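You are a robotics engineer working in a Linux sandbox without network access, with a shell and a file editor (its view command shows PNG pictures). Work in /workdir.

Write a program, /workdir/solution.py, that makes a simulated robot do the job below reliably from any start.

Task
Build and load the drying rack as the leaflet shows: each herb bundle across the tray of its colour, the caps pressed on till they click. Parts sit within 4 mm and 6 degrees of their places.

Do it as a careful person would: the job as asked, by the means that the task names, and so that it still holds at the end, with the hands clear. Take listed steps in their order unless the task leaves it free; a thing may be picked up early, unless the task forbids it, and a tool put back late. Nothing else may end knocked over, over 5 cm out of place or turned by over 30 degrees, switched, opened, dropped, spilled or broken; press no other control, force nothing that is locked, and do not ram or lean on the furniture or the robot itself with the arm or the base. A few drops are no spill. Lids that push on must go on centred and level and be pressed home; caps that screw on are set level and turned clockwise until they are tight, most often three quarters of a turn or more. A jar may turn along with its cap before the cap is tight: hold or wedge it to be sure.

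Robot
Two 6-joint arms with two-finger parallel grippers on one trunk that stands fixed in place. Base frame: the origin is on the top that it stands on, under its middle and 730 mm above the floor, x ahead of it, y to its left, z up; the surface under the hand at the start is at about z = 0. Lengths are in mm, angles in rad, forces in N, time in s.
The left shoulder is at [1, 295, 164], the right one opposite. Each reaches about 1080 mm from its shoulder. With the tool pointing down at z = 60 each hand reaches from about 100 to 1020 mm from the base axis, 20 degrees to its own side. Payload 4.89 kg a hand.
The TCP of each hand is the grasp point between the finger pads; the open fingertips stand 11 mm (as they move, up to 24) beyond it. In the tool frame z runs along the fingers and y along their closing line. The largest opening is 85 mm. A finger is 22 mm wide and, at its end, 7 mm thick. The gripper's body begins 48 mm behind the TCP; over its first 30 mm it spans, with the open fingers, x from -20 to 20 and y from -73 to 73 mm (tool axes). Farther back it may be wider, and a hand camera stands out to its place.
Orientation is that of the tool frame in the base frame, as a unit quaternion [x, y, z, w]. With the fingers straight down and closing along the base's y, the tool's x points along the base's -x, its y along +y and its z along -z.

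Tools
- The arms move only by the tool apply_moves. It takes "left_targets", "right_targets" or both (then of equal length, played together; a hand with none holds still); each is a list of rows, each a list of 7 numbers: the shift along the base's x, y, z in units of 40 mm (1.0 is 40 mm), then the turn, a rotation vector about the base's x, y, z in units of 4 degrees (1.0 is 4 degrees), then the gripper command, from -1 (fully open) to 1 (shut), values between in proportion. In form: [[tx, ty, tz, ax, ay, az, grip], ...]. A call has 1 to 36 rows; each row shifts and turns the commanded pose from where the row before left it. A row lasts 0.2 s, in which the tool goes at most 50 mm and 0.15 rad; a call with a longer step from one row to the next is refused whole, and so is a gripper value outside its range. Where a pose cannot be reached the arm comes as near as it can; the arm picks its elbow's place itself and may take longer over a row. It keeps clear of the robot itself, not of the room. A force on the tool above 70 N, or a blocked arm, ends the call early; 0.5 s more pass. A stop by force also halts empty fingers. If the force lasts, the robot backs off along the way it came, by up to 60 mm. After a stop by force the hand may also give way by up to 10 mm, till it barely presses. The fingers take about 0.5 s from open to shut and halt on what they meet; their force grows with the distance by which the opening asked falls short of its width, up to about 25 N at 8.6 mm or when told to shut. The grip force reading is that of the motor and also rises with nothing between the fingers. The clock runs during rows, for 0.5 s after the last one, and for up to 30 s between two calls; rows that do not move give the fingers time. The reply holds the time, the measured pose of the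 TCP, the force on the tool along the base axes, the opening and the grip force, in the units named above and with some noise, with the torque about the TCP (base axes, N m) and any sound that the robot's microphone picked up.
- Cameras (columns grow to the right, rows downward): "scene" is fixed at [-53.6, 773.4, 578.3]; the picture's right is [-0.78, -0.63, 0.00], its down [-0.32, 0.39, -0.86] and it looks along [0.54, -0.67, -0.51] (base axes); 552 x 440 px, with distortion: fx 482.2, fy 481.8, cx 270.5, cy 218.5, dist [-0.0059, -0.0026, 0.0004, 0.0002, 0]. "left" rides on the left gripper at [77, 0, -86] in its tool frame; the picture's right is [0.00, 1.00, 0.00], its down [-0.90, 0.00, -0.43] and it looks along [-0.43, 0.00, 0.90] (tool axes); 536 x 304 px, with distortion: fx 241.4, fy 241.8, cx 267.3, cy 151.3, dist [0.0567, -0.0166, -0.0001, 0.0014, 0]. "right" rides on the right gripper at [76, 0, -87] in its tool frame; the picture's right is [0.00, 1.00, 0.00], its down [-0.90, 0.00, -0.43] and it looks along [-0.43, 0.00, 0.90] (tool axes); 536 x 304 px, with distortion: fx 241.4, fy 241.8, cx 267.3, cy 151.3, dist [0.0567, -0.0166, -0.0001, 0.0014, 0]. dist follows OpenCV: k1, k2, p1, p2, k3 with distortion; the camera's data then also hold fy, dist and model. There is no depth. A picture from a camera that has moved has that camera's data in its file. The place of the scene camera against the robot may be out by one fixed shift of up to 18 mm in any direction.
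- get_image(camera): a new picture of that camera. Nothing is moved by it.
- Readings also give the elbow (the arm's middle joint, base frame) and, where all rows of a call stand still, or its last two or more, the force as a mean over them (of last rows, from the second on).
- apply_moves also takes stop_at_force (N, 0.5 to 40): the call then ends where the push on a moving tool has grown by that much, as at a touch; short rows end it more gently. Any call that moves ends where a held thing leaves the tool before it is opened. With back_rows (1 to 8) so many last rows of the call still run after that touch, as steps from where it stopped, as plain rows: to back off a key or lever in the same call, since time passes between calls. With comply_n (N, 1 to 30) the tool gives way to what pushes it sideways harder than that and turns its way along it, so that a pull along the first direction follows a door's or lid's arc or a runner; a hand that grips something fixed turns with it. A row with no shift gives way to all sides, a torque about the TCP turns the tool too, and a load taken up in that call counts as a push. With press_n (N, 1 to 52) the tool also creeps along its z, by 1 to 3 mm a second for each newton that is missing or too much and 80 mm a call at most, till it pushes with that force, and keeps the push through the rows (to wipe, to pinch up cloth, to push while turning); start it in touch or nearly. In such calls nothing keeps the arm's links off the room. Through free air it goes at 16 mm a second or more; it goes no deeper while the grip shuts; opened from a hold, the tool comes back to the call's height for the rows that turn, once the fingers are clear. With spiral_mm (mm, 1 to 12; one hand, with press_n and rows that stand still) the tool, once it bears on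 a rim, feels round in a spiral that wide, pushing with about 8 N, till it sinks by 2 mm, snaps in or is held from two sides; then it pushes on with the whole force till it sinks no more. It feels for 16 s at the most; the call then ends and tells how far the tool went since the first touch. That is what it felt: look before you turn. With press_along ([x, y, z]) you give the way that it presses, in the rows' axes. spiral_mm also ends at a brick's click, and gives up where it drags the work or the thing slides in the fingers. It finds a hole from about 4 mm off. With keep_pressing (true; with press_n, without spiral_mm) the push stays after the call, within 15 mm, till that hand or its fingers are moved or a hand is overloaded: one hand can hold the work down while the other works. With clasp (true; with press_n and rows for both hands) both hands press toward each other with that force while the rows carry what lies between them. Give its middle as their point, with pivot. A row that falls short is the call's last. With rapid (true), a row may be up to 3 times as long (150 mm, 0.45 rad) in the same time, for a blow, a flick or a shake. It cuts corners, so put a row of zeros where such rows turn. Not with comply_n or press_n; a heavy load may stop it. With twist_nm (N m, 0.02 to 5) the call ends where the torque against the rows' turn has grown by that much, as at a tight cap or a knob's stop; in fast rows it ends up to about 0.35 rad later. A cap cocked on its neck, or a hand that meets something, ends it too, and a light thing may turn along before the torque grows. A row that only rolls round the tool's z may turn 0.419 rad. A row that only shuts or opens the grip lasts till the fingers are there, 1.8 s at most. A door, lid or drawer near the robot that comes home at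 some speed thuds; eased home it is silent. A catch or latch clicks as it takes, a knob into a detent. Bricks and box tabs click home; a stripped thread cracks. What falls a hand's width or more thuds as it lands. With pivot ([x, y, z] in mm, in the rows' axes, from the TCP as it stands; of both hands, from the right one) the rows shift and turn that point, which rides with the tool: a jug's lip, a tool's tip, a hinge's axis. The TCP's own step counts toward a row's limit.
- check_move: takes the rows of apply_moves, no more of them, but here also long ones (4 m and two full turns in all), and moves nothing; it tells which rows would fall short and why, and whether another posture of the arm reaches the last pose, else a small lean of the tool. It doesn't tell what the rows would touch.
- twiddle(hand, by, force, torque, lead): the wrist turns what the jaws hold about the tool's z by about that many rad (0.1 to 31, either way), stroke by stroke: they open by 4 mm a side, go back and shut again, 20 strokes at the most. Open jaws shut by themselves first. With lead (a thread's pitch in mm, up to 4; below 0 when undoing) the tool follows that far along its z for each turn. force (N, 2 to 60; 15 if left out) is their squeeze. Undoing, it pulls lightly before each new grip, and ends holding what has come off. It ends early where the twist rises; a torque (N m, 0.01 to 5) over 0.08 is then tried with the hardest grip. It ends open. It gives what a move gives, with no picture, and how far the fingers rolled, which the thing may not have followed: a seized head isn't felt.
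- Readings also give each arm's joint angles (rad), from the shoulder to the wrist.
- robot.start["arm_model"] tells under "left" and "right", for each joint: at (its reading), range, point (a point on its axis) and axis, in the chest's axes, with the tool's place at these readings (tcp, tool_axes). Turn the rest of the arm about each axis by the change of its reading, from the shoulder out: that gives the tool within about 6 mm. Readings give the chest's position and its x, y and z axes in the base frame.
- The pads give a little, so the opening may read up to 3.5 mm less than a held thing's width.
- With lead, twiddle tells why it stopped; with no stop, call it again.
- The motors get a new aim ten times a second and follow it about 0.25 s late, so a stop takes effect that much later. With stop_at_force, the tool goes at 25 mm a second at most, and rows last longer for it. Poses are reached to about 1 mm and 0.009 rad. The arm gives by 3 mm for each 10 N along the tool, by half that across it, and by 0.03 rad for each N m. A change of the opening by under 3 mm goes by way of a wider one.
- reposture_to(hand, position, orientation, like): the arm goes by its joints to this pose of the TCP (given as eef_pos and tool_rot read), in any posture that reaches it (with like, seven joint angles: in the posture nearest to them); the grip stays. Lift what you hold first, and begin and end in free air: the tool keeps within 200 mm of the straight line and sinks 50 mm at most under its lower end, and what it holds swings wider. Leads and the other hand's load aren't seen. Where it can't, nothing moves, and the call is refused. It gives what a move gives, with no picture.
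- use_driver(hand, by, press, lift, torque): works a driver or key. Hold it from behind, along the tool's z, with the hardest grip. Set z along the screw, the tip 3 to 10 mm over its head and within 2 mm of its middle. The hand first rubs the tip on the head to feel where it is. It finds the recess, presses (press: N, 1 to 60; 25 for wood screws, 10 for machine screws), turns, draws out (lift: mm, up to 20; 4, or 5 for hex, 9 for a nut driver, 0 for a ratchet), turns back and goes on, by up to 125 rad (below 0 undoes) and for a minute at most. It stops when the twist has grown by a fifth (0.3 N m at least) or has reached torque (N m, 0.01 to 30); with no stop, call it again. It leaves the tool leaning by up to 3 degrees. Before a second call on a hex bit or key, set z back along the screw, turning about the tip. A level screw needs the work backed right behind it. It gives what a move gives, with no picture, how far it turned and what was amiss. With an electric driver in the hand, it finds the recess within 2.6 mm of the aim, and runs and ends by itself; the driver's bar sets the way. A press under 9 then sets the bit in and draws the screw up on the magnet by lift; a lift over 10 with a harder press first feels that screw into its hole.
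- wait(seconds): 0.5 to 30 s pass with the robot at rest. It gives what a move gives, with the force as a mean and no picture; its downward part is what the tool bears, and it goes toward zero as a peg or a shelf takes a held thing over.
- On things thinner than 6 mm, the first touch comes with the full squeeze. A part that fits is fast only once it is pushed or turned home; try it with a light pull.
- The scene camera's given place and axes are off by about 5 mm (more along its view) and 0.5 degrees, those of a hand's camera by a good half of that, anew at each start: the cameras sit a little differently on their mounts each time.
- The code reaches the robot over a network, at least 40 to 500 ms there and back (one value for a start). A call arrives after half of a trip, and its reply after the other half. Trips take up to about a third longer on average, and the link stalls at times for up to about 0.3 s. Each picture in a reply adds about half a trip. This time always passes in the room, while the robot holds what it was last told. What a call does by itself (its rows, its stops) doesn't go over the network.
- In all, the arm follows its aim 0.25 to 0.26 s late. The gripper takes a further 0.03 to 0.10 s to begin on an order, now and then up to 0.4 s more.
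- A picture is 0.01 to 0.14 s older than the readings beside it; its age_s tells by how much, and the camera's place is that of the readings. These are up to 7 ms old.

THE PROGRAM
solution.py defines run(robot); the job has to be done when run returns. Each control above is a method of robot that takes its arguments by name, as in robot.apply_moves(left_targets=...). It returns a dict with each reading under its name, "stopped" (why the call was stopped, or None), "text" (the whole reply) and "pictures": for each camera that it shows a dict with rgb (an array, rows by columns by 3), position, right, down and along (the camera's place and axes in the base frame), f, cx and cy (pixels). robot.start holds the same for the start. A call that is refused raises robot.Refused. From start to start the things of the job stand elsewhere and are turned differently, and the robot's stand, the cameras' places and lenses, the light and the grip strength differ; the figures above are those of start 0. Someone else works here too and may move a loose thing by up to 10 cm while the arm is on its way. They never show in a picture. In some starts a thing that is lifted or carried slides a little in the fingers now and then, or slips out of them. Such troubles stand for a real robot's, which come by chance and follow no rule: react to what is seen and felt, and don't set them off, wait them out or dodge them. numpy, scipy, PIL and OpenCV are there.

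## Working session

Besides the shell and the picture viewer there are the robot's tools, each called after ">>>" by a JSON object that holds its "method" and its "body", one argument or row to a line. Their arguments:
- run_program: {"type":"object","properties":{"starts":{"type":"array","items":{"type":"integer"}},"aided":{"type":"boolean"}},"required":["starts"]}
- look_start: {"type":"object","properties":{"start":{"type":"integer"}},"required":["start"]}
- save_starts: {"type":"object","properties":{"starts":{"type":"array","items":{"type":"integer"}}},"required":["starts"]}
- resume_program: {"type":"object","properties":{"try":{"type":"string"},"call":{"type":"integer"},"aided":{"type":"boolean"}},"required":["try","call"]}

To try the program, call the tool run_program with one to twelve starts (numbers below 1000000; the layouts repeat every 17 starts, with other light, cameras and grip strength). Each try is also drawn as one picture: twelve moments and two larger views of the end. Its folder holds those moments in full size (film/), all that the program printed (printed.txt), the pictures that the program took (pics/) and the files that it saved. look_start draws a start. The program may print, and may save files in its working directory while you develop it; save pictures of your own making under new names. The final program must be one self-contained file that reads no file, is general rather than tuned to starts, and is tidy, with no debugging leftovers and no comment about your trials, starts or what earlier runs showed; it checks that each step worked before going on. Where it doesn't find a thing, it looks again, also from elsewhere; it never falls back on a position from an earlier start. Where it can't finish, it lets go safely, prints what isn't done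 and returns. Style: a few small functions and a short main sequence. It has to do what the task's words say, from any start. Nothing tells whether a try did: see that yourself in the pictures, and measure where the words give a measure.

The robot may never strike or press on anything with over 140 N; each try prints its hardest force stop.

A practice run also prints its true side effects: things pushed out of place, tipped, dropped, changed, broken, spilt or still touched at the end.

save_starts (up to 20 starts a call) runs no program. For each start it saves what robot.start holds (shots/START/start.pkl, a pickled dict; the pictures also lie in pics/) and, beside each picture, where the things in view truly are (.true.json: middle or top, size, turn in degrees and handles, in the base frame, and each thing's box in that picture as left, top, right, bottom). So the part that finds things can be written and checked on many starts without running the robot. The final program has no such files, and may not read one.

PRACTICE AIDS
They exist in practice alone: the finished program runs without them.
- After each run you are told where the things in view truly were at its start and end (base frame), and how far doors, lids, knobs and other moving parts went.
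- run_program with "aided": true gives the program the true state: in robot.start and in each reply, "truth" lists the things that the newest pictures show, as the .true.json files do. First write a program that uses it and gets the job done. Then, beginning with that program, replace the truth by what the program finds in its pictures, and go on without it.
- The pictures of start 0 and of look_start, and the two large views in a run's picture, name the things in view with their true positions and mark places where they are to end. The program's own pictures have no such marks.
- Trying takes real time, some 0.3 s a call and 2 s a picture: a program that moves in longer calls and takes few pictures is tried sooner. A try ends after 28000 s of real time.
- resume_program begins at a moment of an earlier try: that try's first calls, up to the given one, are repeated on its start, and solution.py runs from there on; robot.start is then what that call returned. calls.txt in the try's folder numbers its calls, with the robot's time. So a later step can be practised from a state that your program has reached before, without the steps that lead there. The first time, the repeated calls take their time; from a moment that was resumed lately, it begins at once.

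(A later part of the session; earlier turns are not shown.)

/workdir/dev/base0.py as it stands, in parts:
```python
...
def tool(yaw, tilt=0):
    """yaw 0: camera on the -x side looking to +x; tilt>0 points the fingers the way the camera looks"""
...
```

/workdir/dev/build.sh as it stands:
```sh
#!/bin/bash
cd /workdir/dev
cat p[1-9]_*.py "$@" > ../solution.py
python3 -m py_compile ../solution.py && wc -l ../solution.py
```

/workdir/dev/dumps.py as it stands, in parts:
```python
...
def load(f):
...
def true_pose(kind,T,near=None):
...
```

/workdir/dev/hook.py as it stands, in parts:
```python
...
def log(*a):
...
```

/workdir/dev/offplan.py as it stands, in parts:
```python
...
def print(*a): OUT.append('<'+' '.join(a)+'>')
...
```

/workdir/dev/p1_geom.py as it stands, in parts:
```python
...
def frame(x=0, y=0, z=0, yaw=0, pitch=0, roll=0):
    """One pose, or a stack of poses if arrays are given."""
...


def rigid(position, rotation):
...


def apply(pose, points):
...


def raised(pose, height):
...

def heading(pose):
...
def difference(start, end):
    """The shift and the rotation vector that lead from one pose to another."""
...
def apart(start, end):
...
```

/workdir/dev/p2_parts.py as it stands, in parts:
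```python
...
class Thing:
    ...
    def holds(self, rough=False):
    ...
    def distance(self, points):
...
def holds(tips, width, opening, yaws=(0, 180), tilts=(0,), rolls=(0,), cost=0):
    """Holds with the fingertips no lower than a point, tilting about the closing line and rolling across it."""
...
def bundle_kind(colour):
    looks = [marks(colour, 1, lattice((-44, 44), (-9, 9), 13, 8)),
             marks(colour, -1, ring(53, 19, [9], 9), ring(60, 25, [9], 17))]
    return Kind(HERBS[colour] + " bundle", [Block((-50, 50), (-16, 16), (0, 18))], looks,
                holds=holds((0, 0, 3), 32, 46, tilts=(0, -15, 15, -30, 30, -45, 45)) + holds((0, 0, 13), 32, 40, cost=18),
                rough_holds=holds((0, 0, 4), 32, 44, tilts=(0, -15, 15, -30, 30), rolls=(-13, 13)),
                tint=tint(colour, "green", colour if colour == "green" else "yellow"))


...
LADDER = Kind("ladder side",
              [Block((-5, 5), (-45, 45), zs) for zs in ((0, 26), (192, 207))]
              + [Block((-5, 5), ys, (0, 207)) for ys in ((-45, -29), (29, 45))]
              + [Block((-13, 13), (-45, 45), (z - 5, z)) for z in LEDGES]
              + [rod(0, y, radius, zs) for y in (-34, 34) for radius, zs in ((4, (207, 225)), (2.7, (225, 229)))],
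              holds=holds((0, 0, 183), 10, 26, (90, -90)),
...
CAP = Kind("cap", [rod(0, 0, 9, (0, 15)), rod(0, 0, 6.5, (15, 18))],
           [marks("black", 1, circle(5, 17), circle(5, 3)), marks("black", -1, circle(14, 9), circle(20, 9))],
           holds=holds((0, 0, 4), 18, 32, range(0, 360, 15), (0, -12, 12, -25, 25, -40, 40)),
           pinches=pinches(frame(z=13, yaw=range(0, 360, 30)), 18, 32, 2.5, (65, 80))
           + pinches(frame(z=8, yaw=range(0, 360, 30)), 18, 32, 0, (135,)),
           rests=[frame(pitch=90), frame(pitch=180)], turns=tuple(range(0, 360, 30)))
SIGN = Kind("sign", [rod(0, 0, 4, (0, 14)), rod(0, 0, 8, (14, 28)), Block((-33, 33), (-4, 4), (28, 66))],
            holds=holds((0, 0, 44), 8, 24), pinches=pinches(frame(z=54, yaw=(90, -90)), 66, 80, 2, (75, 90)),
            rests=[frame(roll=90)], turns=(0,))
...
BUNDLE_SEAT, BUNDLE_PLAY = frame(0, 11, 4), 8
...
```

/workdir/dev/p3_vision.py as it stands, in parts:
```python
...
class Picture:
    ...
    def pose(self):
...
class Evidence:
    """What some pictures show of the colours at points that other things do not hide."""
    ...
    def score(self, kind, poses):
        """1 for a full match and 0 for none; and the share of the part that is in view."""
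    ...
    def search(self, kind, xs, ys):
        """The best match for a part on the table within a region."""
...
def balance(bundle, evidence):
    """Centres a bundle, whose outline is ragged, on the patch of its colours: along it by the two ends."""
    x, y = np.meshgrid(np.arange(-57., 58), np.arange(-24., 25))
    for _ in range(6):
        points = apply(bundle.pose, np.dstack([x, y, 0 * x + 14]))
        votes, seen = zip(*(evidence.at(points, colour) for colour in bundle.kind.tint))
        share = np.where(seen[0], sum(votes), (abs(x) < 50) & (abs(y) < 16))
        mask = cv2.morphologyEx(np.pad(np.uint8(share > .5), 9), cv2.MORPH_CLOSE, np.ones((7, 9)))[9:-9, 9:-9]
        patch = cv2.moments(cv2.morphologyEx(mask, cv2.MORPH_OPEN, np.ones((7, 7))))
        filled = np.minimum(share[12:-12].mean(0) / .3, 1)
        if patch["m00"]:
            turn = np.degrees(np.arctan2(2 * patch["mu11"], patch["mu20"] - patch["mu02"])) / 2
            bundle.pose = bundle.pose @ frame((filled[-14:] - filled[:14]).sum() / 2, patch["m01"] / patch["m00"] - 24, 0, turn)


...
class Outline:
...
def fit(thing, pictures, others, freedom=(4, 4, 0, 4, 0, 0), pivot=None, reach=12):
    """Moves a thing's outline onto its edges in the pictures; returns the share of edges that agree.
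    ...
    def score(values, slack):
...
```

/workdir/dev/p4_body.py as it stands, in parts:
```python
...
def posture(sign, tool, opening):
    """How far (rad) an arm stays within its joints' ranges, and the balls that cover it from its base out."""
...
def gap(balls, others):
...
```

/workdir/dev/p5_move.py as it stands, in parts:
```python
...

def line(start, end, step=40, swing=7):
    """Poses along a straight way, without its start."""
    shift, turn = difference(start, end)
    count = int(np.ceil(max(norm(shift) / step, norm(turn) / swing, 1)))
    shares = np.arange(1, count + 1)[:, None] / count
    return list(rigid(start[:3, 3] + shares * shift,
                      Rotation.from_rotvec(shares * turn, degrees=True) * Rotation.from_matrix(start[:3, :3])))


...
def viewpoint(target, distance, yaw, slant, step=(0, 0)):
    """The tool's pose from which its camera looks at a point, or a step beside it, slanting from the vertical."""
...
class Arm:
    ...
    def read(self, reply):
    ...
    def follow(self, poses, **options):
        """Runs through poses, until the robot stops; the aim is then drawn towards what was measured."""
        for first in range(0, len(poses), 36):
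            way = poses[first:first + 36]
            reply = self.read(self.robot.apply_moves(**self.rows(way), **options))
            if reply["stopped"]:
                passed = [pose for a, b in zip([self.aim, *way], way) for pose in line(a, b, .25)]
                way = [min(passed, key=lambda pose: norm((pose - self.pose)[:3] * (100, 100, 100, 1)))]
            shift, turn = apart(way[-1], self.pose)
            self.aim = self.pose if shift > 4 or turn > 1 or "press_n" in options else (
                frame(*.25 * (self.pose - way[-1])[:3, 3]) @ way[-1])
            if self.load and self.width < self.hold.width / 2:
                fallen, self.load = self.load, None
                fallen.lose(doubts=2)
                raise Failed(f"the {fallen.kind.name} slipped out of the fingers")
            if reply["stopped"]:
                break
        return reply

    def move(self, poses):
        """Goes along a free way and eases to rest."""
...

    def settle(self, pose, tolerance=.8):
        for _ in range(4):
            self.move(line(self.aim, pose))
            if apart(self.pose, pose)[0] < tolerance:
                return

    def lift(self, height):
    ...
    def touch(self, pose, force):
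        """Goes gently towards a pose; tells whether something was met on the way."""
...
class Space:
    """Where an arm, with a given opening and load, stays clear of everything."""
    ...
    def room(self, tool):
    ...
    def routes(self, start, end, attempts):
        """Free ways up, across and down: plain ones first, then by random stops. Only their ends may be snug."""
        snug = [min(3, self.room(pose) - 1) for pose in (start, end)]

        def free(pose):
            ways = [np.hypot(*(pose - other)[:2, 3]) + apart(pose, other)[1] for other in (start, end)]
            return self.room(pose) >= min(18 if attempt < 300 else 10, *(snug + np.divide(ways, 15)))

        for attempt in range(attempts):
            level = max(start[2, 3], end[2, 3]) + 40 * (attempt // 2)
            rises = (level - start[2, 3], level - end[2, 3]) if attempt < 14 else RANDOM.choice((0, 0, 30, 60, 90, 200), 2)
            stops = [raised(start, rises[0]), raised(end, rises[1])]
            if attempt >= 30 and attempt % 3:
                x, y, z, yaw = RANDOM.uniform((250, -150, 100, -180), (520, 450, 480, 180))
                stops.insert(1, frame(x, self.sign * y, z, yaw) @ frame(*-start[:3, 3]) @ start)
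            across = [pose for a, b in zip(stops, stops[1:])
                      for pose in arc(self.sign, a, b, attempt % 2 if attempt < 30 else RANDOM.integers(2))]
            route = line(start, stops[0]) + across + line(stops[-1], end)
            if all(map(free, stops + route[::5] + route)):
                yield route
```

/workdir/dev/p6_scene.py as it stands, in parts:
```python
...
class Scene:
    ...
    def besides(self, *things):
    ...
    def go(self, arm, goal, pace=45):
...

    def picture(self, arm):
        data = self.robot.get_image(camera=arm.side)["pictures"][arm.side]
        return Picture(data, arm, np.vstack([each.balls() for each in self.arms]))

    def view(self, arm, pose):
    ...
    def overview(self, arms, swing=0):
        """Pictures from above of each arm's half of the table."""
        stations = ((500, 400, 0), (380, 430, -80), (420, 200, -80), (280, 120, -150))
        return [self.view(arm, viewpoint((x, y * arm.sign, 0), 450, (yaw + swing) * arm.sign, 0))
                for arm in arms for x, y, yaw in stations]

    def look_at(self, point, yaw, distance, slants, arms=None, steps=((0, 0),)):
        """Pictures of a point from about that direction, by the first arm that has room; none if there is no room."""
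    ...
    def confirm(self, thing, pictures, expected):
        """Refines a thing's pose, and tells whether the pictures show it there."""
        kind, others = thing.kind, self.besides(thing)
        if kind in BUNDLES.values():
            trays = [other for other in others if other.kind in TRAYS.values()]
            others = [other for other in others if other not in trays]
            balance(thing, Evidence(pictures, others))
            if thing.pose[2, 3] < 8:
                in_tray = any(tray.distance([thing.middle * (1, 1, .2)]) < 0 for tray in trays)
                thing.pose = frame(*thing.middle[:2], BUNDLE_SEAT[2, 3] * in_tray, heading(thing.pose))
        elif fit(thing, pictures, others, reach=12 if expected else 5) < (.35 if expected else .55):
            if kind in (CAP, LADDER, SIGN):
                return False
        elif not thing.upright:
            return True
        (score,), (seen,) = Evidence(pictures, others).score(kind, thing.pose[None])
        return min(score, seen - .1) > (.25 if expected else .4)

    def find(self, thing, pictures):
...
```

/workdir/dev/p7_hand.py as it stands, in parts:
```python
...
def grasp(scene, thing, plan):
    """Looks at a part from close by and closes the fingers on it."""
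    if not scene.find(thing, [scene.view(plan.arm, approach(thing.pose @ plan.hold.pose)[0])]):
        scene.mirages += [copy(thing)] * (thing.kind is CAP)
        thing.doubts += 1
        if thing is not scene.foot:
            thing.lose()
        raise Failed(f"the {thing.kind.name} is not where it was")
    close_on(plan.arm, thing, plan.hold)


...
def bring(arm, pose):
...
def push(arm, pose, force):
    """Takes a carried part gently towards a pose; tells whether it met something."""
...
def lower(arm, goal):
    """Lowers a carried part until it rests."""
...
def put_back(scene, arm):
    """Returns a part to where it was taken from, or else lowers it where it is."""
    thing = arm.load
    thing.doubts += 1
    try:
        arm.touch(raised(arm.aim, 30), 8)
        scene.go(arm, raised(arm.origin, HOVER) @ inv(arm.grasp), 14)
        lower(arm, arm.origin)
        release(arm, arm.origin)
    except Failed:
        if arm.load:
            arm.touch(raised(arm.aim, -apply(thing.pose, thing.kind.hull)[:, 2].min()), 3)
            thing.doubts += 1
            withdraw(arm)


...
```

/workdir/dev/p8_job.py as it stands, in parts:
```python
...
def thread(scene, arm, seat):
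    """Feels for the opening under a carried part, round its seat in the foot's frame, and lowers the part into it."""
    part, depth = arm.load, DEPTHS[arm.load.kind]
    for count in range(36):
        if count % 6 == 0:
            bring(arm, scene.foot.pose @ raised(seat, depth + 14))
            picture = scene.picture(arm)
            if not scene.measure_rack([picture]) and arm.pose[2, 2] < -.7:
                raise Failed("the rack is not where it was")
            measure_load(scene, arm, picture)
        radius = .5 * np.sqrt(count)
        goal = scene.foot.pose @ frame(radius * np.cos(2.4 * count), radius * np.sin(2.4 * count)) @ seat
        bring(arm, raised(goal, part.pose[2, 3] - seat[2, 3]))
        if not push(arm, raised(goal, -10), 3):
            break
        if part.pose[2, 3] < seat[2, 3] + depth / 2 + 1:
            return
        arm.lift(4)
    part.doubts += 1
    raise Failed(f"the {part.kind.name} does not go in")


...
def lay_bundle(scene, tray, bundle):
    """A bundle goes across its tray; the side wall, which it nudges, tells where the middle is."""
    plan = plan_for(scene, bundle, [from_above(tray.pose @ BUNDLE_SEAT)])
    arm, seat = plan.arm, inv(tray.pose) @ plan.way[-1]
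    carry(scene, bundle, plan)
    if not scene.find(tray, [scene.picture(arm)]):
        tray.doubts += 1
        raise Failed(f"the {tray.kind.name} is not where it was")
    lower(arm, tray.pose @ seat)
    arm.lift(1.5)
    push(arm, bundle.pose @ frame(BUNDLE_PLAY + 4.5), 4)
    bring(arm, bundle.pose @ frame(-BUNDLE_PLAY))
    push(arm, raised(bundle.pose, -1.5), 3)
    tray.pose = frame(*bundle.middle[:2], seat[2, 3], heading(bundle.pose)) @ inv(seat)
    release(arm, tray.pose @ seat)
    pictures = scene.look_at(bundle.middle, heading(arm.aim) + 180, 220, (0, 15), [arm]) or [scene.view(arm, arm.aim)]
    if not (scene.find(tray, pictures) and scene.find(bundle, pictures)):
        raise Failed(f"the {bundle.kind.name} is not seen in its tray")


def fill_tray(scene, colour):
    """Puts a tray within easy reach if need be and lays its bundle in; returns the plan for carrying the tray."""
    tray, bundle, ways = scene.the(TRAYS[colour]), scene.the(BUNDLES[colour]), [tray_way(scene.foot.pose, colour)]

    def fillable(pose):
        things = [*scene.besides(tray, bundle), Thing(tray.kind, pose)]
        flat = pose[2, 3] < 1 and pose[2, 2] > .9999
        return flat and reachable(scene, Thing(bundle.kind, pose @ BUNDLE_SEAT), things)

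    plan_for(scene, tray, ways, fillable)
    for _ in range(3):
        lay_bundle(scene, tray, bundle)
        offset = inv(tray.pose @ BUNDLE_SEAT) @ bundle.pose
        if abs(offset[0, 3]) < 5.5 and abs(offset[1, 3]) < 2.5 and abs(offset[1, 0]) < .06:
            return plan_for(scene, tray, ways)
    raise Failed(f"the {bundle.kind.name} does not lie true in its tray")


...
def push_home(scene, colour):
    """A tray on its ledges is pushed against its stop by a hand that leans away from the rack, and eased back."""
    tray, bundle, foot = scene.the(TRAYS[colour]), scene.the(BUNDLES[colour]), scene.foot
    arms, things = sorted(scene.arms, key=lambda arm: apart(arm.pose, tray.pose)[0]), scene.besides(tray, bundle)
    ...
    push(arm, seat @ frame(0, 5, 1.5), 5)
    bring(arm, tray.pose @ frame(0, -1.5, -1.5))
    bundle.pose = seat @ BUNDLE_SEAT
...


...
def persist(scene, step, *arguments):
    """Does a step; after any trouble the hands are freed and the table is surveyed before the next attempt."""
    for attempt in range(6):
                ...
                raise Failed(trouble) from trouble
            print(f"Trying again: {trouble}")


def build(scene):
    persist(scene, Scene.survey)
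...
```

View /tmp/v.jpg

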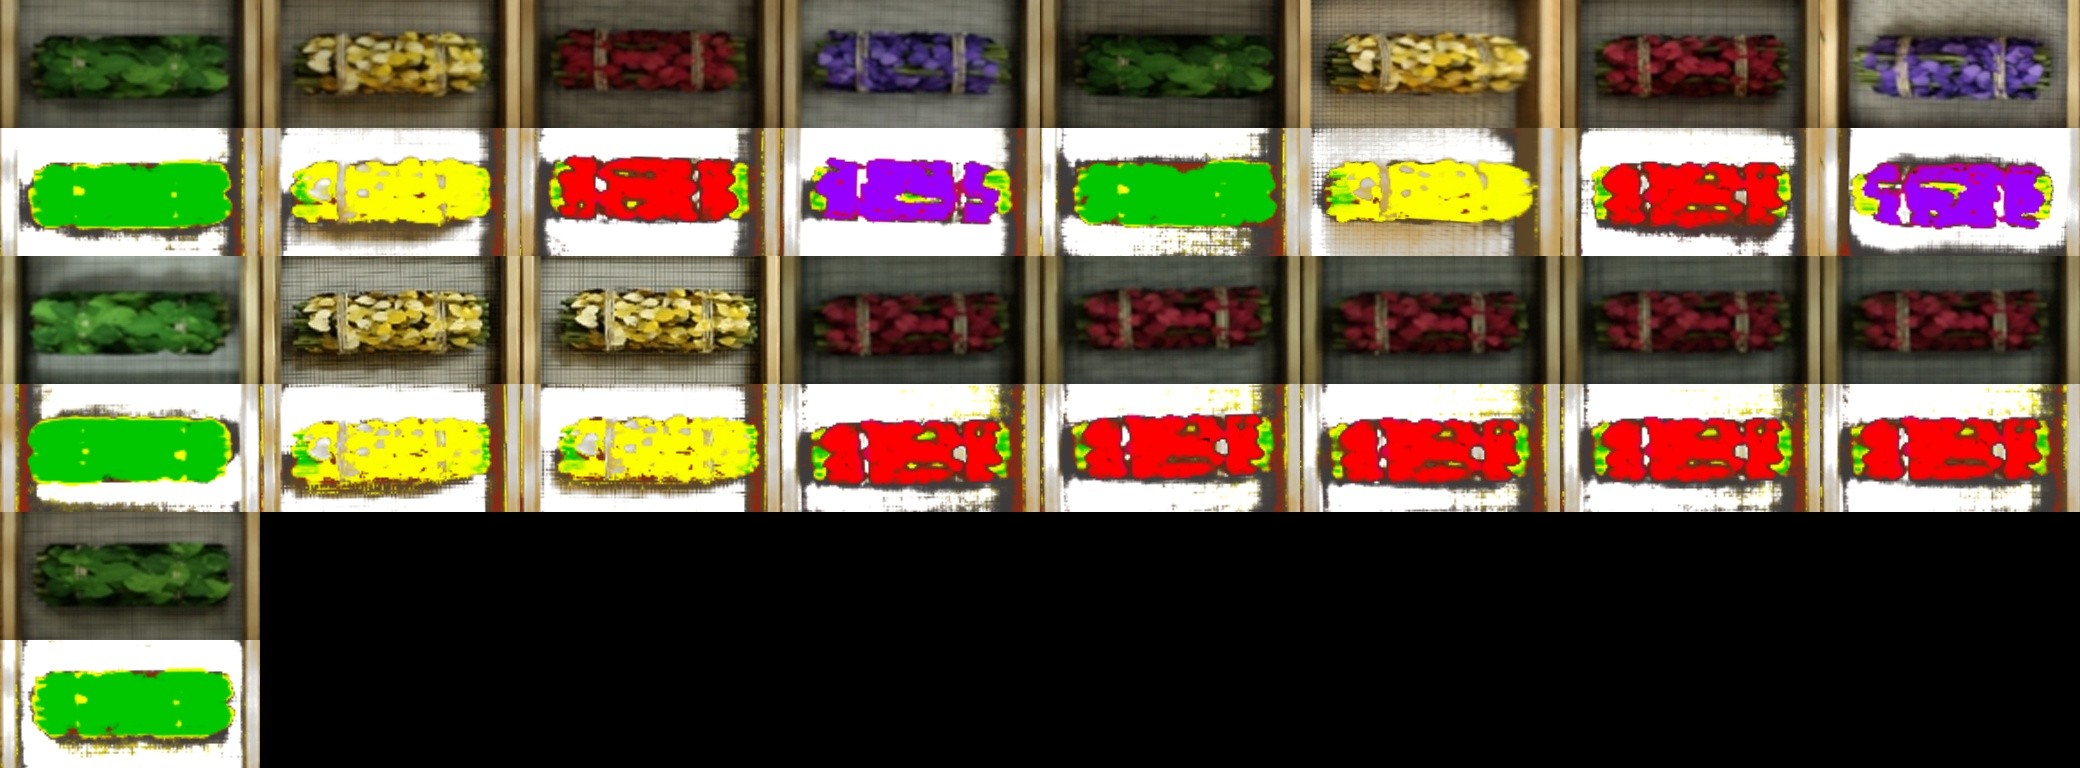

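```bash
cd /workdir/runs; grep -n "leant" 01[4-8]_*/log.txt | cut -c1-150 | head -20; cat > /tmp/t.py <<'E'
exec(open('/workdir/dev/dumps.py').read())
p,th,T=load('/workdir/runs/018_start6/d030_find.pkl')
np.set_printoptions(precision=0)
print(p.tool.round(2)[:3,:3]*100,p.tool[:3,3])
b=posture(1,raised(p.tool,30),32)[1]
for i,x in enumerate(b): print(i,x,end='; ')
print()
for t in th: 
    d=t.distance(b[3:28,:3])-b[3:28,3]
    if d.min()<80: print(t.kind.name,d.min(),d.argmin()+3)
bu=[t for t in th if 'cham' in t.kind.name][0]; c=apply(raised(bu.pose,30),bu.kind.hull); print(gap(np.c_[c,0*c[:,0]],b[:25]))
E
python3 /tmp/t.py; ls 018_start6/film
```

```text
014_start4/log.txt:98:[347 599s]    reply: the right forearm leant on something, up to 13 N
014_start4/log.txt:100:[349 601s]    reply: the right forearm leant on something, up to 37 N | hardest press of base, trunk or arm so far: 37 N
014_start4/log.txt:101:[350 602s]    reply: the right forearm leant on something, up to 76 N | hardest press of base, trunk or arm so far: 75 N | stop
014_start4/log.txt:117:[385 665s]    reply: the right forearm leant on something, up to 75 N | hardest press of base, trunk or arm so far: 75 N | stop
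014_start4/log.txt:132:[419 726s]    reply: the right forearm leant on something, up to 38 N | hardest press of base, trunk or arm so far: 75 N | stop
014_start4/log.txt:134:[421 728s]    reply: the right forearm leant on something, up to 51 N | hardest press of base, trunk or arm so far: 75 N | stop
014_start4/log.txt:135:[422 730s]    reply: the right forearm leant on something, up to 78 N | hardest press of base, trunk or arm so far: 77 N | stop
014_start4/log.txt:151:[457 792s]    reply: the right forearm leant on something, up to 41 N | hardest press of base, trunk or arm so far: 77 N | stop
014_start4/log.txt:153:[459 794s]    reply: the right forearm leant on something, up to 62 N | hardest press of base, trunk or arm so far: 77 N | stop
014_start4/log.txt:154:[460 796s]    reply: the right forearm leant on something, up to 80 N | hardest press of base, trunk or arm so far: 79 N | stop
015_start6/log.txt:112:[391 637s]    reply: the right upper arm leant on something, up to 4 N
015_start6/log.txt:134:[517 829s]    reply: the right upper arm leant on something, up to 4 N
017_start9/log.txt:21:[77 163s]    reply: the right wrist leant on something, up to 99 N | stopped in row 6 (right hand): the arm was blocked (hand on
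017_start9/log.txt:26:[113 227s]    reply: the right wrist leant on something, up to 81 N | stopped in row 6 (right hand): the arm was blocked (hand o
018_start12/log.txt:84:[294 534s]    reply: the right forearm leant on something, up to 33 N | stopped in row 9 (right hand): the arm was blocked; the
018_start12/log.txt:86:[296 537s]    reply: the right forearm leant on something, up to 4 N
018_start12/log.txt:90:[330 592s]    reply: the right forearm leant on something, up to 31 N | stopped in row 9 (right hand): the arm was blocked; the
018_start12/log.txt:95:[366 651s]    reply: the right forearm leant on something, up to 26 N | stopped in row 8 (right hand): the arm was blocked; the
018_start12/log.txt:100:[402 709s]    reply: the right forearm leant on something, up to 32 N | stopped in row 9 (right hand): the arm was blocked; th
018_start12/log.txt:102:[404 712s]    reply: the right forearm leant on something, up to 9 N
[[-44. -79. -44.]
 [-56.  62. -55.]
 [ 71.  -0. -71.]] [257. 393. 102.]
0 [ 60. 420.   0.  76.]; 1 [ 60. 420.  82.  76.]; 2 [ 60. 420. 164.  76.]; 3 [ 60. 420. 164.  66.]; 4 [108. 371. 164.  66.]; 5 [156. 321. 164.  66.]; 6 [156. 321. 164.  62.]; 7 [147. 312. 209.  62.]; 8 [138. 303. 255.  62.]; 9 [128. 294. 300.  62.]; 10 [119. 285. 346.  62.]; 11 [110. 276. 391.  62.]; 12 [100. 266. 436.  62.]; 13 [ 91. 257. 482.  62.]; 14 [ 82. 248. 527.  62.]; 15 [ 72. 239. 572.  62.]; 16 [ 72. 239. 572.  64.]; 17 [ 27. 286. 572.  64.]; 18 [-19. 332. 572.  64.]; 19 [-19. 332. 572.  50.]; 20 [ 11. 362. 548.  50.]; 21 [ 41. 392. 523.  50.]; 22 [ 71. 422. 498.  50.]; 23 [101. 452. 473.  50.]; 24 [131. 481. 448.  50.]; 25 [161. 511. 423.  50.]; 26 [191. 541. 399.  50.]; 27 [221. 571. 374.  50.]; 28 [221. 571. 374.  50.]; 29 [263. 522. 377.  50.]; 30 [306. 473. 381.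  50.]; 31 [306. 473. 381.  50.]; 32 [337. 503. 338.  50.]; 33 [368. 534. 295.  50.]; 34 [368. 534. 295.  48.]; 35 [350. 511. 274.  48.]; 36 [332. 489. 254.  48.]; 37 [234. 402. 117.   8.]; 38 [239. 408. 125.   8.]; 39 [243. 413. 132.   8.]; 40 [247. 418. 138.   8.]; 41 [230. 396. 125.   8.]; 42 [234. 402. 132.   8.]; 43 [239. 408. 139.   8.]; 44 [242. 413. 145.   8.]; 45 [241. 427. 149.  16.]; 46 [242. 448. 166.  20.]; 47 [248. 463. 181.  23.]; 48 [273. 443. 181.  24.]; 49 [270. 374. 118.   8.]; 50 [275. 379. 125.   8.]; 51 [279. 385. 132.   8.]; 52 [283. 390. 138.   8.]; 53 [266. 368. 125.   8.]; 54 [270. 374. 132.   8.]; 55 [275. 379. 139.   8.]; 56 [279. 384. 145.   8.]; 57 [293. 386. 149.  16.]; 58 [313. 392. 166.  20.]; 59 [326. 401. 181.  23.]; 60 [301. 421. 181.  24.]; 61 [302. 452. 206.  42.]; 62 [320. 474. 235.  44.]; 63 [262. 400. 250.  28.]; 64 [281. 425. 240.  24.]; 65 [317. 469. 170.  24.]; 
chamomile bundle 24.61895751953125 5
3.31192303004741
00_0s.png
01_45s.png
02_113s.png
03_168s.png
04_240s.png
05_372s.png
06_518s.png
07_805s.png
08_944s.png
09_1105s.png
10_1374s.png
11_1595s.png
```

```bash
cd /workdir/runs; sed -n 17,27p 017_start9/log.txt | cut -c1-330; sed -n 109,113p 015_start6/log.txt | cut -c1-200; cat ../dev/exp5.py | head -60
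```

```text
[59 122s] survey [array([-0.3,  2.2, -0. ,  0.1, -0. ,  0.1]), array([ 1.4,  2.2, -3. , -0.1,  0. , -0. ])] [409.9 -71.4   0.  -94.9   0.    0. ] err [ 0.9 -0.4 -0. ] yaw 0.1 truetilt 0
[64 134s]    check: right hand would fall short: row 3, 4, 5, 6, 7, 8, 9, 10, 11, 12, 13, 14, 15, 16, 17, 18, 19, 20, 21 (row 3: joint 6 at its end (1 is at the shoulder); short by 25.0 mm and 0.157 rad; another posture 
[68 148s]   find cap 1 OK [0.71, 0.71] 0.8 [ 675.  -371.5    0.   -52.5] err [ 1.  -0.5  0. ] yaw -48.5 truetilt 0 d002_find
[75 159s]   grasp cap right [  -0.    -4.9   29.3  -90.    12.  -180. ] w 18.1
[77 163s]    reply: the right wrist leant on something, up to 99 N | stopped in row 6 (right hand): the arm was blocked (hand on something outside); the commanded pose is now the measured one
[77 163s] natural the right arm did not get through: stopped in row 6 (right hand): the arm was blocked (hand on something outside); the commanded pose is now the measured one
[92 187s] LIES cap1 [ 651.6 -380.3   72.3  -53.2   -0.   -23.5] [{'name': 'dowel cap', 'centre': [619.0, -431.0, 9.0], 'size': [18.0, 18.0, 18.0], 'yaw': -34.0, 'tilt': 88, 'foot_top_z': [-4.0, 21.0]}]
[104 213s]   find cap 1 OK [0.75, 0.71] 0.83 [ 645.2 -252.9    0.  -106.5] err [ 0.2  0.1 -0. ] yaw -44.5 truetilt 0 d011_find
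[111 223s]   grasp cap right [  9.9  -0.   29.9  -0.   25.  180. ] w 17.9
[113 227s]    reply: the right wrist leant on something, up to 81 N | stopped in row 6 (right hand): the arm was blocked (hand on something outside); the commanded pose is now the measured one
[113 227s] natural the right arm did not get through: stopped in row 6 (right hand): the arm was blocked (hand on something outside); the commanded pose is now the measured one
[382 622s]   load 0.29 [ 0.1  0.6  0.4 -0.  -0.   0.1] err [ 0.2  2.5 10.8] yaw -0.1 truetilt 15 w 15.9 d026_load
[384 625s]   touch 2.5 True [  -0.7 -108.6   58.2   -0.     0.2   -0. ] [-0.8  0.6 -0.2] 15.9
[388 629s] PRINT Trying again: the green tray caught on the rack
[391 637s]    reply: the right upper arm leant on something, up to 4 N
[395 643s]   touch 3 False [-219.7 -167.8   -0.4   96.2   -0.1   -0.2] [0.5 0.8 1. ] 15.9
def cluster(scene, spot, distance, slant, skip=None):
    best = None
    for arm in scene.arms:
        space = Space(arm, 85, scene.besides())
        for yaw in range(0, 360, 30):
            if skip is not None and abs((yaw - skip + 180) % 360 - 180) < 80: continue
            c = viewpoint(spot, distance, yaw, slant); cam = frame(77, 0, -86, pitch=-25.5)
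            poses = [c @ cam @ frame(x, y) @ inv(cam) for x, y in ((0, 0), (50, 0), (0, 60), (-50, 0), (0, -60))]
            r = min(map(space.room, poses))
            if best is None or r > best[0]: best = r, arm, poses, yaw
    r, arm, poses, yaw = best
    if r < 15: return [], yaw
    out = [scene.view(arm, poses[0])]
    for p in poses[1:]:
        arm.move(line(arm.aim, p)); out.append(scene.picture(arm))
    return out, yaw
def trial(scene, thing, tag, extra, hold=None):
    plan = choose(scene, thing, [from_above(thing.pose)], rough=thing.kind in TRAYS.values() and hold == 'wall')
    if not plan: return log('no plan', tag)
    arm = plan.arm; grasp(scene, thing, plan)
    try:
        arm.lift(70); arm.move(line(arm.aim, extra(arm.aim)))
    except Failed as e: log('natural', e)
    last = arm.aim @ arm.grasp; arm.load = None; arm.grip(60); arm.lift(60); thing.pose = None
    spot = apply(last, [thing.kind.extent.mean(1)])[0] * (1, 1, 0)
    tall = thing.kind is LADDER
    guard = Thing(Kind('guard', [Block((-60, 60), (-60, 60), (0, 265 if tall else 70))], loose=False), frame(*spot)); scene.things.append(guard)
    sets = {}
    sets['top'], yaw = cluster(scene, spot + (0, 0, 40 * tall), 420 if tall else 330, 0)
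    if tall: sets['obl'], _ = cluster(scene, spot + (0, 0, 80), 400, 30, yaw)
    name = {'cap': 'dowel cap', 'sign': 'drying sign'}.get(thing.kind.name, thing.kind.name.replace(' tray', ' drying tray'))
    known = [apply(t.pose, [t.kind.extent.mean(1)])[0] for t in scene.besides() if t.kind is thing.kind] + GONE.get(name, [])
    c = [u for u in STATE['truth'] if u['name'] == name and all(norm(k - u['centre']) > 8 for k in known)]
    log('LIES', tag, vals(last), c)
    if c:
        u = min(c, key=lambda u: norm(spot - u['centre'])); GONE.setdefault(name, []).append(np.array(u['centre'])); sets['near'] = []
        for yaw in (0, 90, 180, 270):
            for a in sorted(scene.arms, key=lambda a: a is not arm):
                got = list(scene.views_of(a, [frame(*u['centre'], yaw)], 260 if tall else 170, (40, 25)))
                sets['near'] += got
                if got: break
    scene.things.remove(guard)
    for key, ps in sets.items():
        for p in ps: dump(f'{tag}_{key}', scene, p)
    pickle.dump((thing.kind.name, last, c and u), open(f'case_{tag}.pk', 'wb'))
    if c:
        h = u['foot_top_z'][1]; r = max(u['size']) / 2 * (.5 if h > 150 else .9)
        scene.things.append(Thing(Kind('guard', [Block((-r, r), (-r, r), (0, h))], loose=False), frame(*u['centre'][:2])))
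    scene.things.remove(thing)
GONE = {}
def _run(robot):
    scene = Scene(robot); scene.survey(); arm = scene.arms[0]; k = int(abs(scene.foot.pose[1, 3]) * 10) % 1000; R = np.random.default_rng(k)
    try: dump('back', scene, scene.view(arm, viewpoint((-200, -380, 500), 560, 180, 80)))
    except Failed as e: log('back', e)
    def about(deg, axis):
        return lambda aim: aim @ frame(**{axis: deg})
    tests = [(CAP, 'cap1', about(50, 'pitch')), (CAP, 'cap2', about(-30, 'roll')), (CAP, 'cap3', about(-40, 'pitch')), (RAIL, 'rail1', about(40, 'roll')),
             (BUNDLES['red'], 'bundle', about(35, 'roll')), (TRAYS['green'], 'tray', about(0, 'roll')),
             (SIGN, 'sign', lambda aim: frame(*R.uniform(-8, 8, 2)) @ aim),
             (LADDER, 'ladder1', lambda aim: frame(0, R.choice((-12, 12))) @ aim @ frame(roll=R.uniform(-3, 3))),
```

```bash
cd /workdir/runs; awk -F'[][ ]' '$2>=1296 && $2<=1365' 018_start16/log.txt | cut -c1-200; grep -h -B1 -A1 "touch 4 " 018_start{0,15,6}/log.txt | cut -c1-120 | grep -v "^--" | head -40
```

```text
[1296 2114s]   find chamomile bundle 1 OK [0.64, 1.0] 0.21 [465.9 424.9   4.   26.2] err [-0.1  0.9  0. ] yaw 1.2 tilt 0/0 d071_find
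[1304 2126s]   grasp chamomile bundle left [  0.    0.   26.5 180.    0.  180. ] w 31.8
[1308 2130s]   find yellow tray 1 OK [0.5, 0.79] 0.4 [ 462.4  432.     0.  -159.5] err [0.4 0.  0. ] yaw -0.5 tilt 0/0 d072_find
[1312 2137s]   touch 3 True [  41.8 -449.     3.3 -146.     0.2    0. ] [ 0.7  0.4 -0.9] 31.8
[1314 2140s]   touch 4 True [  38.2 -450.6    3.3 -146.     0.2    0. ] [0.  0.3 1. ] 31.8
[1316 2142s]   touch 3 True [  44.9 -446.3    3.3 -146.     0.2    0. ] [ 0.1 -0.1  0.2] 31.8
[1322 2149s]   find yellow tray 1 OK [0.65, 0.97] 0.56 [ 462.7  432.5    0.  -159.1] err [0.7 0.5 0. ] yaw -0.1 tilt 0/0 d073_find
[1322 2149s]   find chamomile bundle 1 OK [0.71, 1.0] 0.56 [461.9 421.6   4.   22.4] err [-1.1  0.6  0. ] yaw 2.4 tilt 0/0 d074_find
[1325 2157s]   rack 0.67 [ 0.3 -0.2 -0.2] err [0.1 0.2 0. ] yaw -0.6 tilt 0/0 d075_rack
[1328 2163s]   find yellow tray 1 OK [0.83, 0.93] 0.54 [ 462.5  432.2    0.  -159.1] err [0.5 0.2 0. ] yaw -0.1 tilt 0/0 d076_find
[1338 2178s]   grasp yellow tray left [  -0.   -57.3   26.5  -90.    18.  -180. ] w 16.0
[1343 2191s]   load 0.76 [ 0.4  0.1 -1.3 -0.1 -0.1 -1.5] err [-0.  -0.5 -2. ] yaw 0.5 tilt 1/0 w 16.0 d077_load
[1345 2198s]   touch 2 False [ -0.2 -30.9  98.    0.1   0.1  -0.1] [ 0.2  0.2 -0.2] 16.0
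[1346 2199s]   touch 3 False [ -0.4 -31.2  86.8   0.2   0.   -0. ] [-0.6  0.3 -0.2] 16.0
[1354 2211s]   grasp yellow tray left [  -0.   -61.3   27.9  -90.    26.  -180. ] w 16.1
[1355 2213s]   touch 5 False [  0.1 -12.4  89.3   0.3  -0.1  -0.3] [0.7 2.8 0.4] 16.1
[1362 2221s]   rack 0.69 [0.  0.7 0.1] err [-0.1  0.5  0. ] yaw -0.5 tilt 0/0 d078_rack
[1362 2221s] STATE 1362_load_tray_red
[357 609s]   touch 3 True [ 208.1 -108.3    3.7  -66.     0.1   -0.2] [-0.4  1.3 -0.1] 31.9
[359 612s]   touch 4 False [ 212.8 -119.9    5.4  -66.     0.2   -0.2] [ 0.5  0.  -0.1] 31.9
[362 615s]   touch 3 False [ 208.2 -112.1    4.1  -66.     0.1   -0.2] [ 0.2 -0.3 -0.3] 31.9
[534 910s]   touch 3 True [-405.4  -51.9    3.7  -71.4    0.    -0.3] [0.1 0.4 0.1] 31.8
[536 912s]   touch 4 False [-400.8  -62.5    3.8  -71.4    0.    -0.3] [-0.2  0.2 -0.2] 31.8
[540 917s]   touch 3 True [-403.3  -54.4    3.7  -71.4    0.2   -0.5] [-0.3 -0.8  0.6] 31.8
[635 1081s]   touch 3 True [297.3 131.    3.7 117.3   0.5  -0.1] [ 0.9 -0.3  1. ] 31.9
[637 1084s]   touch 4 False [292.4 145.    5.4 116.8   0.4  -0.2] [-0.1  1.4  0.4] 31.9
[640 1087s]   touch 3 True [296.2 137.7   4.7 116.    1.2  -0.6] [-0.3 -0.2 -0.2] 31.9
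[712 1209s]   touch 3 True [  52.4 -214.2    4.1  127.     0.1    0.2] [-0.1 -0.6  0.8] 32.0
[714 1212s]   touch 4 False [  45.1 -204.9    4.4  126.4    0.1    0.1] [-0.3 -0.2 -0.7] 32.0
[716 1214s]   touch 3 True [  50.3 -211.2    4.1  125.9    0.1    0.2] [-0.2 -0.1  0.6] 32.0
[344 582s]   touch 3 True [-296.   289.5    3.5   42.5   -0.1   -0.1] [ 0.4 -0.4  0.7] 32.3
[346 584s]   touch 4 False [-287.5  297.7    3.8   42.    -0.1   -0.1] [ 0.9  0.1 -0.2] 32.3
[349 588s]   touch 3 True [-293.2  292.4    3.4   41.2   -0.1   -0.1] [0.6 0.8 1. ] 32.3
[447 759s]   touch 3 True [ 104.6 -404.1    4.5  -25.6   -0.2    0.3] [-1.1  0.1  0.2] 31.8
[449 762s]   touch 4 False [ 115.8 -408.6    6.3  -25.6   -0.2    0.3] [-0.4  0.5 -0.5] 31.8
[451 764s]   touch 3 False [ 108.4 -404.7    4.7  -25.6   -0.2    0.3] [ 0.3 -0.2  0.3] 31.8
[550 925s]   touch 3 True [-245.4  275.6    4.   -39.3   -0.2    0.3] [0.2 0.7 0.1] 31.8
[552 927s]   touch 4 False [-235.7  268.2    5.7  -39.3   -0.2    0.3] [ 0.5 -0.2  0. ] 31.8
[554 929s]   touch 3 False [-241.8  272.9    4.4  -39.3   -0.2    0.3] [ 0.2 -0.2  1.1] 31.8
[688 1175s]   touch 3 True [212.7  44.3   3.4  -5.6  -0.3   0.1] [1.  0.  0.6] 32.1
[690 1178s]   touch 4 False [224.9  43.8   6.4  -5.9  -0.4   0.4] [0.4 0.2 0.3] 32.1
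[693 1181s]   touch 3 False [216.3  45.1   4.4  -6.4  -0.6   0.8] [-0.5 -0.4  0.7] 32.1
[323 557s]   touch 3 True [-53.2 467.4   4.2 -80.6   0.2   0.2] [ 0.2 -0.4  1.4] 31.7
[325 560s]   touch 4 False [-50.6 454.1   6.3 -80.6   0.2   0.2] [-0.3  0.  -0.4] 31.7
[328 562s]   touch 3 False [-52.2 462.3   5.6 -80.6   0.2   0.2] [ 0.5  0.7 -0.6] 31.7
```

```bash
cd /workdir/dev; grep -n "press_n" p*.py | cut -c1-120; python3 - <<'E'
def sub(f,a,b):
    s=open(f).read(); assert s.count(a)==1,(f,a,s.count(a)); open(f,'w').write(s.replace(a,b))
sub('p5_move.py','''def line(start, end, step=40, swing=7):
    """Poses along a straight way, without its start."""
    shift, turn = difference(start, end)
    count = int(np.ceil(max(norm(shift) / step, norm(turn) / swing, 1)))
    shares = np.arange(1, count + 1)[:, None] / count
    return list(rigid(start[:3, 3] + shares * shift,
                      Rotation.from_rotvec(shares * turn, degrees=True) * Rotation.from_matrix(start[:3, :3])))
''','''def between(start, end, share):
    shift, turn = difference(start, end)
    return rigid(start[:3, 3] + share * shift,
                 Rotation.from_rotvec(share * turn, degrees=True) * Rotation.from_matrix(start[:3, :3]))


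def line(start, end, step=40, swing=7):
    """Poses along a straight way, without its start."""
    count = int(np.ceil(max(*np.divide(apart(start, end), (step, swing)), 1)))
    return list(between(start, end, np.arange(1, count + 1)[:, None] / count))
''')
sub('p5_move.py','''            self.aim = self.pose if shift > 4 or turn > 1 or "press_n" in options else (
                frame(*.25 * (self.pose - way[-1])[:3, 3]) @ way[-1])
''','''            self.aim = between(way[-1], self.pose, 1 if shift > 4 or turn > 1 else .3)
''')
sub('p5_move.py','''    def settle(self, pose, tolerance=.8):
        for _ in range(4):
            self.move(line(self.aim, pose))
            if apart(self.pose, pose)[0] < tolerance:
                return
''','''    def settle(self, pose):
        for _ in range(4):
            self.move(line(self.aim, pose))
            if np.less(apart(self.pose, pose), (.8, .35)).all():
                return
''')
sub('p5_move.py','''        for attempt in range(attempts):
''','''        for attempt in range(attempts * (snug[1] > -5)):
''')
sub('p6_scene.py','''        return [self.view(arm, viewpoint((x, y * arm.sign, 0), 450, (yaw + swing) * arm.sign, 0))
                for arm in arms for x, y, yaw in stations]
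''','''        return [picture for arm in arms for x, y, yaw in stations
                for picture in self.look_at((x, y * arm.sign, 0), (yaw + swing) * arm.sign, 450, (0,), [arm])]
''')
sub('p6_scene.py','''    def picture(self, arm):
''','''    def ease_up(self, arm):
        """Raises a hand a little if there is room, and no further than to a touch."""
        space, above = Space(arm, arm.opening, self.besides(arm.load), None, arm.load, arm.grasp), raised(arm.aim, 30)
        if space.room(above) > min(space.room(arm.aim) - 3, 0):
            arm.touch(above, 8)

    def picture(self, arm):
''')
sub('p6_scene.py','''        """Refines a thing's pose, and tells whether the pictures show it there."""
        kind, others = thing.kind, self.besides(thing)
''','''        """Refines a thing's pose, and tells whether its edges and colours show it there."""
        kind, others, edges = thing.kind, self.besides(thing), .3
''')
sub('p6_scene.py','''        elif fit(thing, pictures, others, reach=12 if expected else 5) < (.35 if expected else .55):
            if kind in (CAP, LADDER, SIGN):
                return False
        elif not thing.upright:
            return True
        (score,), (seen,) = Evidence(pictures, others).score(kind, thing.pose[None])
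        return min(score, seen - .1) > (.25 if expected else .4)
''','''        else:
            edges = fit(thing, pictures, others, reach=12 if expected else 5)
        if not len(kind.marks):
            return edges > .35
        (colours,), (seen,) = Evidence(pictures, others).score(kind, thing.pose[None])
        if expected:
            return colours + edges > .55
        return min(colours, seen - .1) > .4 and (kind is not CAP or edges > .55)
''')
sub('p7_hand.py','''        arm.touch(raised(arm.aim, 30), 8)
        scene.go(arm, raised(arm.origin''','''        scene.ease_up(arm)
        scene.go(arm, raised(arm.origin''')
sub('p7_hand.py','''            arm.touch(raised(arm.aim, 30), 8)
''','''            scene.ease_up(arm)
''')
sub('p7_hand.py','''    """Looks at a part from close by and closes the fingers on it."""
''','''    """Looks at a part from close by and closes the fingers on it."""
    plan.arm.hold = plan.hold
''')
sub('p3_vision.py','''        mask = cv2.morphologyEx(np.pad(np.uint8(share > .5), 9), cv2.MORPH_CLOSE, np.ones((7, 9)))[9:-9, 9:-9]
''','''        mask = np.pad(np.uint8(cv2.GaussianBlur(share, (0, 0), 1.2) > .5), 9)
        mask = cv2.morphologyEx(mask, cv2.MORPH_CLOSE, np.ones((7, 9)))[9:-9, 9:-9]
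''')
sub('p2_parts.py','''                holds=holds((0, 0, 3), 32, 46, tilts=(0, -15, 15, -30, 30, -45, 45)) + holds((0, 0, 13), 32, 40, cost=18),
                rough_holds=holds((0, 0, 4), 32, 44, tilts=(0, -15, 15, -30, 30), rolls=(-13, 13)),
''','''                holds=holds((0, 0, 3), 32, 46, tilts=(0, -15, 15, -28, 28)),
                rough_holds=holds((0, 0, 3), 32, 46, tilts=(-45, 45)) + holds((0, 0, 11.5), 32, 40, cost=45)
                + holds((0, 0, 4), 32, 44, tilts=(0, -15, 15, -30, 30), rolls=(-13, 13)),
''')
sub('p8_job.py','''        goal = scene.foot.pose @ frame(radius * np.cos(2.4 * count), radius * np.sin(2.4 * count)) @ seat
''','''        goal = (scene.foot.pose @ frame(radius * np.cos(2.4 * count), radius * np.sin(2.4 * count)) @ seat
                @ frame(yaw=min(radius / 3, .5) * np.sin(1.5 * count)))
''')
sub('p8_job.py','''    lower(arm, tray.pose @ seat)
    arm.lift(1.5)
    push(arm, bundle.pose @ frame(BUNDLE_PLAY + 4.5), 4)
    bring(arm, bundle.pose @ frame(-BUNDLE_PLAY))
    push(arm, raised(bundle.pose, -1.5), 3)
''','''    lower(arm, tray.pose @ seat)
    clear = raised(tray.pose @ seat, max(bundle.pose[2, 3] - seat[2, 3], 0) + 2)
    bring(arm, clear)
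    push(arm, clear @ frame(BUNDLE_PLAY + 5), 9)
    clear = clear @ frame((inv(clear) @ bundle.pose)[0, 3] - BUNDLE_PLAY)
    bring(arm, clear)
    push(arm, raised(clear, -2.5), 3)
''')
sub('p8_job.py','abs(offset[1, 3]) < 2.5 and abs(offset[1, 0]) < .06','abs(offset[1, 3]) < 3 and abs(offset[1, 0]) < .08')
sub('p8_job.py','frame(0, -1.5, -1.5))','frame(0, -3, -1.5))')
sub('p8_job.py','''            print(f"Trying again: {trouble}")
''','''            print(f"Trying again: {trouble}")
            for hold in filter(None, (arm.hold for arm in scene.arms)):
                hold.cost += 5
''')
sub('p8_job.py','''    """Does a step; after any trouble the hands are freed and the table is surveyed before the next attempt."""''','''    """Does a step; after trouble the hands are freed, the table is surveyed and other holds are preferred."""''')
E
cat > t_intray.py <<'E'
exec(open('/workdir/dev/dumps.py').read())
import re
for run in sorted(glob.glob('/workdir/runs/018_*')):
    L=open(run+'/log.txt').read().split('\n')
    for a,b in zip(L,L[1:]):
        if 'find' in a and 'tray' in a and 'find' in b and 'bundle' in b and a[:5]==b[:5] and b.endswith('_find'):
            p,th,T=load(run+'/'+b.split()[-1]+'.pkl'); name=re.search(r'find (\w+ bundle)',b)[1]; t=[x for x in th if x.kind.name==name][0]
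            tr=min([x for x in th if 'tray' in x.kind.name],key=lambda x:norm(x.middle-t.middle))
            tp=true_pose(t.kind,T); t.pose=tr.pose@BUNDLE_SEAT; balance(t,Evidence([p],[x for x in th if x is not t and 'tray' not in x.kind.name]))
            o=inv(tr.pose@BUNDLE_SEAT)@t.pose; e=inv(tr.pose@BUNDLE_SEAT)@tp; print(name,o[:2,3],round(heading(o),1),'true',e[:2,3],round((heading(e)+90)%180-90,1))
E
python3 t_intray.py; bash plan.sh | cut -c1-260
```

```text
p5_move.py:81:            self.aim = self.pose if shift > 4 or turn > 1 or "press_n" in options else (
mint bundle [ 0.5 -1.6] 1.0 true [ 0.6 -0.9] -0.2
chamomile bundle [0.5 0.3] 0.8 true [-0.6 -0.3] 0.3
rose bundle [0.  1.7] -1.2 true [0.5 1.9] -1.1
lavender bundle [0.4 0.7] -1.3 true [2.  0.8] -0.8
mint bundle [ 2.8 -1. ] 0.3 true [1.1 0.5] -0.4
chamomile bundle [-0.1  0.4] -0.2 true [-1.7  0.6] 0.2
rose bundle [ 0.4 -0.5] 0.7 true [-0.3 -1.1] -0.2
lavender bundle [ 0.8 -1.7] -0.0 true [ 1.  -1.8] -1.1
mint bundle [-1.3 -0.8] 0.2 true [-0.6 -0.9] -0.2
chamomile bundle [ 1.3 -1.3] 1.8 true [ 0.2 -0.4] 1.2
chamomile bundle [ 4.4 -0.6] 0.5 true [ 3.8 -0.1] -0.9
rose bundle [ 1.4 -1.7] 1.5 true [ 0.9 -1.9] 1.3
rose bundle [2.4 1.8] 3.3 true [1.9 0.7] 1.2
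rose bundle [ 0.6 -0.8] 0.8 true [ 0.8 -1. ] 0.2
rose bundle [ 2.1 -0.2] 1.2 true [ 1.6 -0.4] -0.4
rose bundle [ 0.5 -0.1] 1.1 true [1.2 0. ] 0.0
mint bundle [1.5 0.2] 0.8 true [-1.1  0.8] 0.4
1795 ../solution.py
0 33s/764s capR9* fooR18[-28.  -1.]>-22 ladL21 ladL84 topL8 topL8 capR9 capR10 capR9 capR9 minR3 greR7 pR0 yelL10* chaR3 yelR7 pR0 redR11* rosR4 redR7 pR0 lavR4 purR7 pR0 sigL31 OK
1 30s/779s ladL21 ladR84 topL8 topL8 capR9 capR9 capR9 capL9 greR10* minR4 greR7 pR0 yelL10* chaR4 yelR7 pR0 redR11* rosR4 redR7 pR0 purR10* lavR4 purR7 pR0 sigL31 OK
2 44s/849s ladL21 ladL75 topL8 topL8 capR9 capR10 capR9 capR9 greL10* minR9* minL4 greL7 pL0 chaL3 yelL7* yelL7 pL0 redR12* rosR3 redR7 pR0 purL10* lavR3 purL7 pL0 sigL31 OK
3 38s/755s ladL20 ladL76 topL8 topL8 capR9 capR9 capR9 capR9 greR10* minR4 greR7 pR0 yelL12* chaR4 yelR7 pR0 redR11* rosR4 redR7 pR0 purL11* lavR4 purR7 pR0 sigL31 OK
4 36s/785s ladL20 ladL73 topL9 topL8 capR9 capR9 capR10 capR10 greR10* minR3 greR7 pR0 yelL9* chaL4 yelL7 pL0 redR12* rosR4 redR7 pR0 purL10* lavR4 purL7 pL0 sigL31 OK
5 22s/741s ladL21 ladR37 topL8 topL8 capR9 capR9 capR9 capR11 greR10* minR4 greR7 pR0 chaR4 yelL7 pL0 redR10* rosR4 redR7 pR0 lavR4 purR7 pR0 sigL31 OK
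6 42s/835s fooR31[-24. -13.]>5 ladR21 ladL31 topL8 topL8 capR9 capR9 capR9 capR10 greR10* minR4 greR7 pR0 yelL11* chaR4 yelR7 pR0 redR11* rosR4 redR7 pR0 lavR4 purR7 pR0 sigL31 OK
7 46s/745s ladL20 ladL74 topL8 topL8 capR9 capR9 capL9 capR9 minR4 greR7 pR0 yelL10* chaL4 yelL7 pL0 redR11* rosR3 redR7 pR0 lavR10* lavL4 purL7 pL0 sigL31 OK
8 41s/866s ladL20 ladL84 topL8 topL8 capR9 capR10 capR9 capR9 greL10* minL4 greL7 pL0 yelL12* chaL4 yelL7 pL0 redR10* rosR7* rosR4 redR7 pR0 purL10* lavR4 purL7 pL0 sigL31 OK
9 20s/802s ladL21 ladR47 topL8 topL8 capR11 capR10 capR9 capR10 greR10* minR4 greR7 pR0 chaR10* chaL4 yelL7 pL0 redR10* rosR4 redR7 pR0 purR10* lavR3 purR7 pR0 sigL31 OK
10 28s/781s ladL21 ladL84 topL8 topL8 capR9 capR9 capR10 capL10 greR11* minR4 greR7 pR0 yelL11* chaR4 yelR7 pR0 redR9* rosR3 redR7 pR0 purL10* lavR3 purR7 pR0 sigL31 OK
11 19s/806s ladL21 ladL31 topL9 topL8 capR9 capR10 capR9 capR11 greR10* minR3 greR7 pR0 yelL10* chaR4 yelL7 pL0 redR11* rosR4 redR7 pR0 lavR10* lavL3 purL7 pL0 sigL31 OK
12 40s/803s ladL20 ladL81 topL8 topL6* topL8 capR10 capR9 capR9 capR10 greL10* minR3 greL7 pL0 chaR10* chaL3 yelL7 pL0 redR11* rosR3 redR7 pR0 lavR10* lavL4 purL7 pL0 sigL31 OK
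13 30s/845s ladL21 ladL32 topL8 topL8 capR11 capR9 capR9 capR10 greR10* minR9* minR4 greR7 pR0 chaR10* chaL3 yelL7 pL0 redR9* rosR4 redR7 pR0 lavR4 purL7 pL0 sigL31 OK
14 43s/878s capR3* ladL21 ladL31 topL8 topL8 capR9 capR9 capR9 capL10 greR10* minR6* minR3 greR7 pR0 chaR8* chaL4 yelL7 pL0 rosR4 redR7 pR0 purR10* lavR4 purR7 pR0 sigL31 OK
15 36s/869s fooR19[-15.  -6.]>180 ladR21 ladL32 topL8 topL8 capR11 capR9 capR9 capR9 greR10* minR4 greR7 pR0 yelL11* chaR3 yelL7 pL0 redR10* rosR3 redR7 pR0 purR10* lavR4 purR7 pR0 sigL31 OK
16 34s/778s fooR28[-21.  -7.]>16 ladL21 ladL15 topL8 topL8 capR9 capR9 capR9 capR10 minR4 greR7 pR0 yelL9* chaR4 yelR7 pR0 redR7* rosR3 redR7 pR0 purR10* lavR4 purR7 pR0 sigL31 OK
```

```bash
cd /workdir/dev; sed -i 's/abs(offset\[0, 3\]) < 5.5/abs(offset[0, 3]) < 4/' p8_job.py; ./build.sh hook.py hook2.py
```

```text
1795 ../solution.py
```

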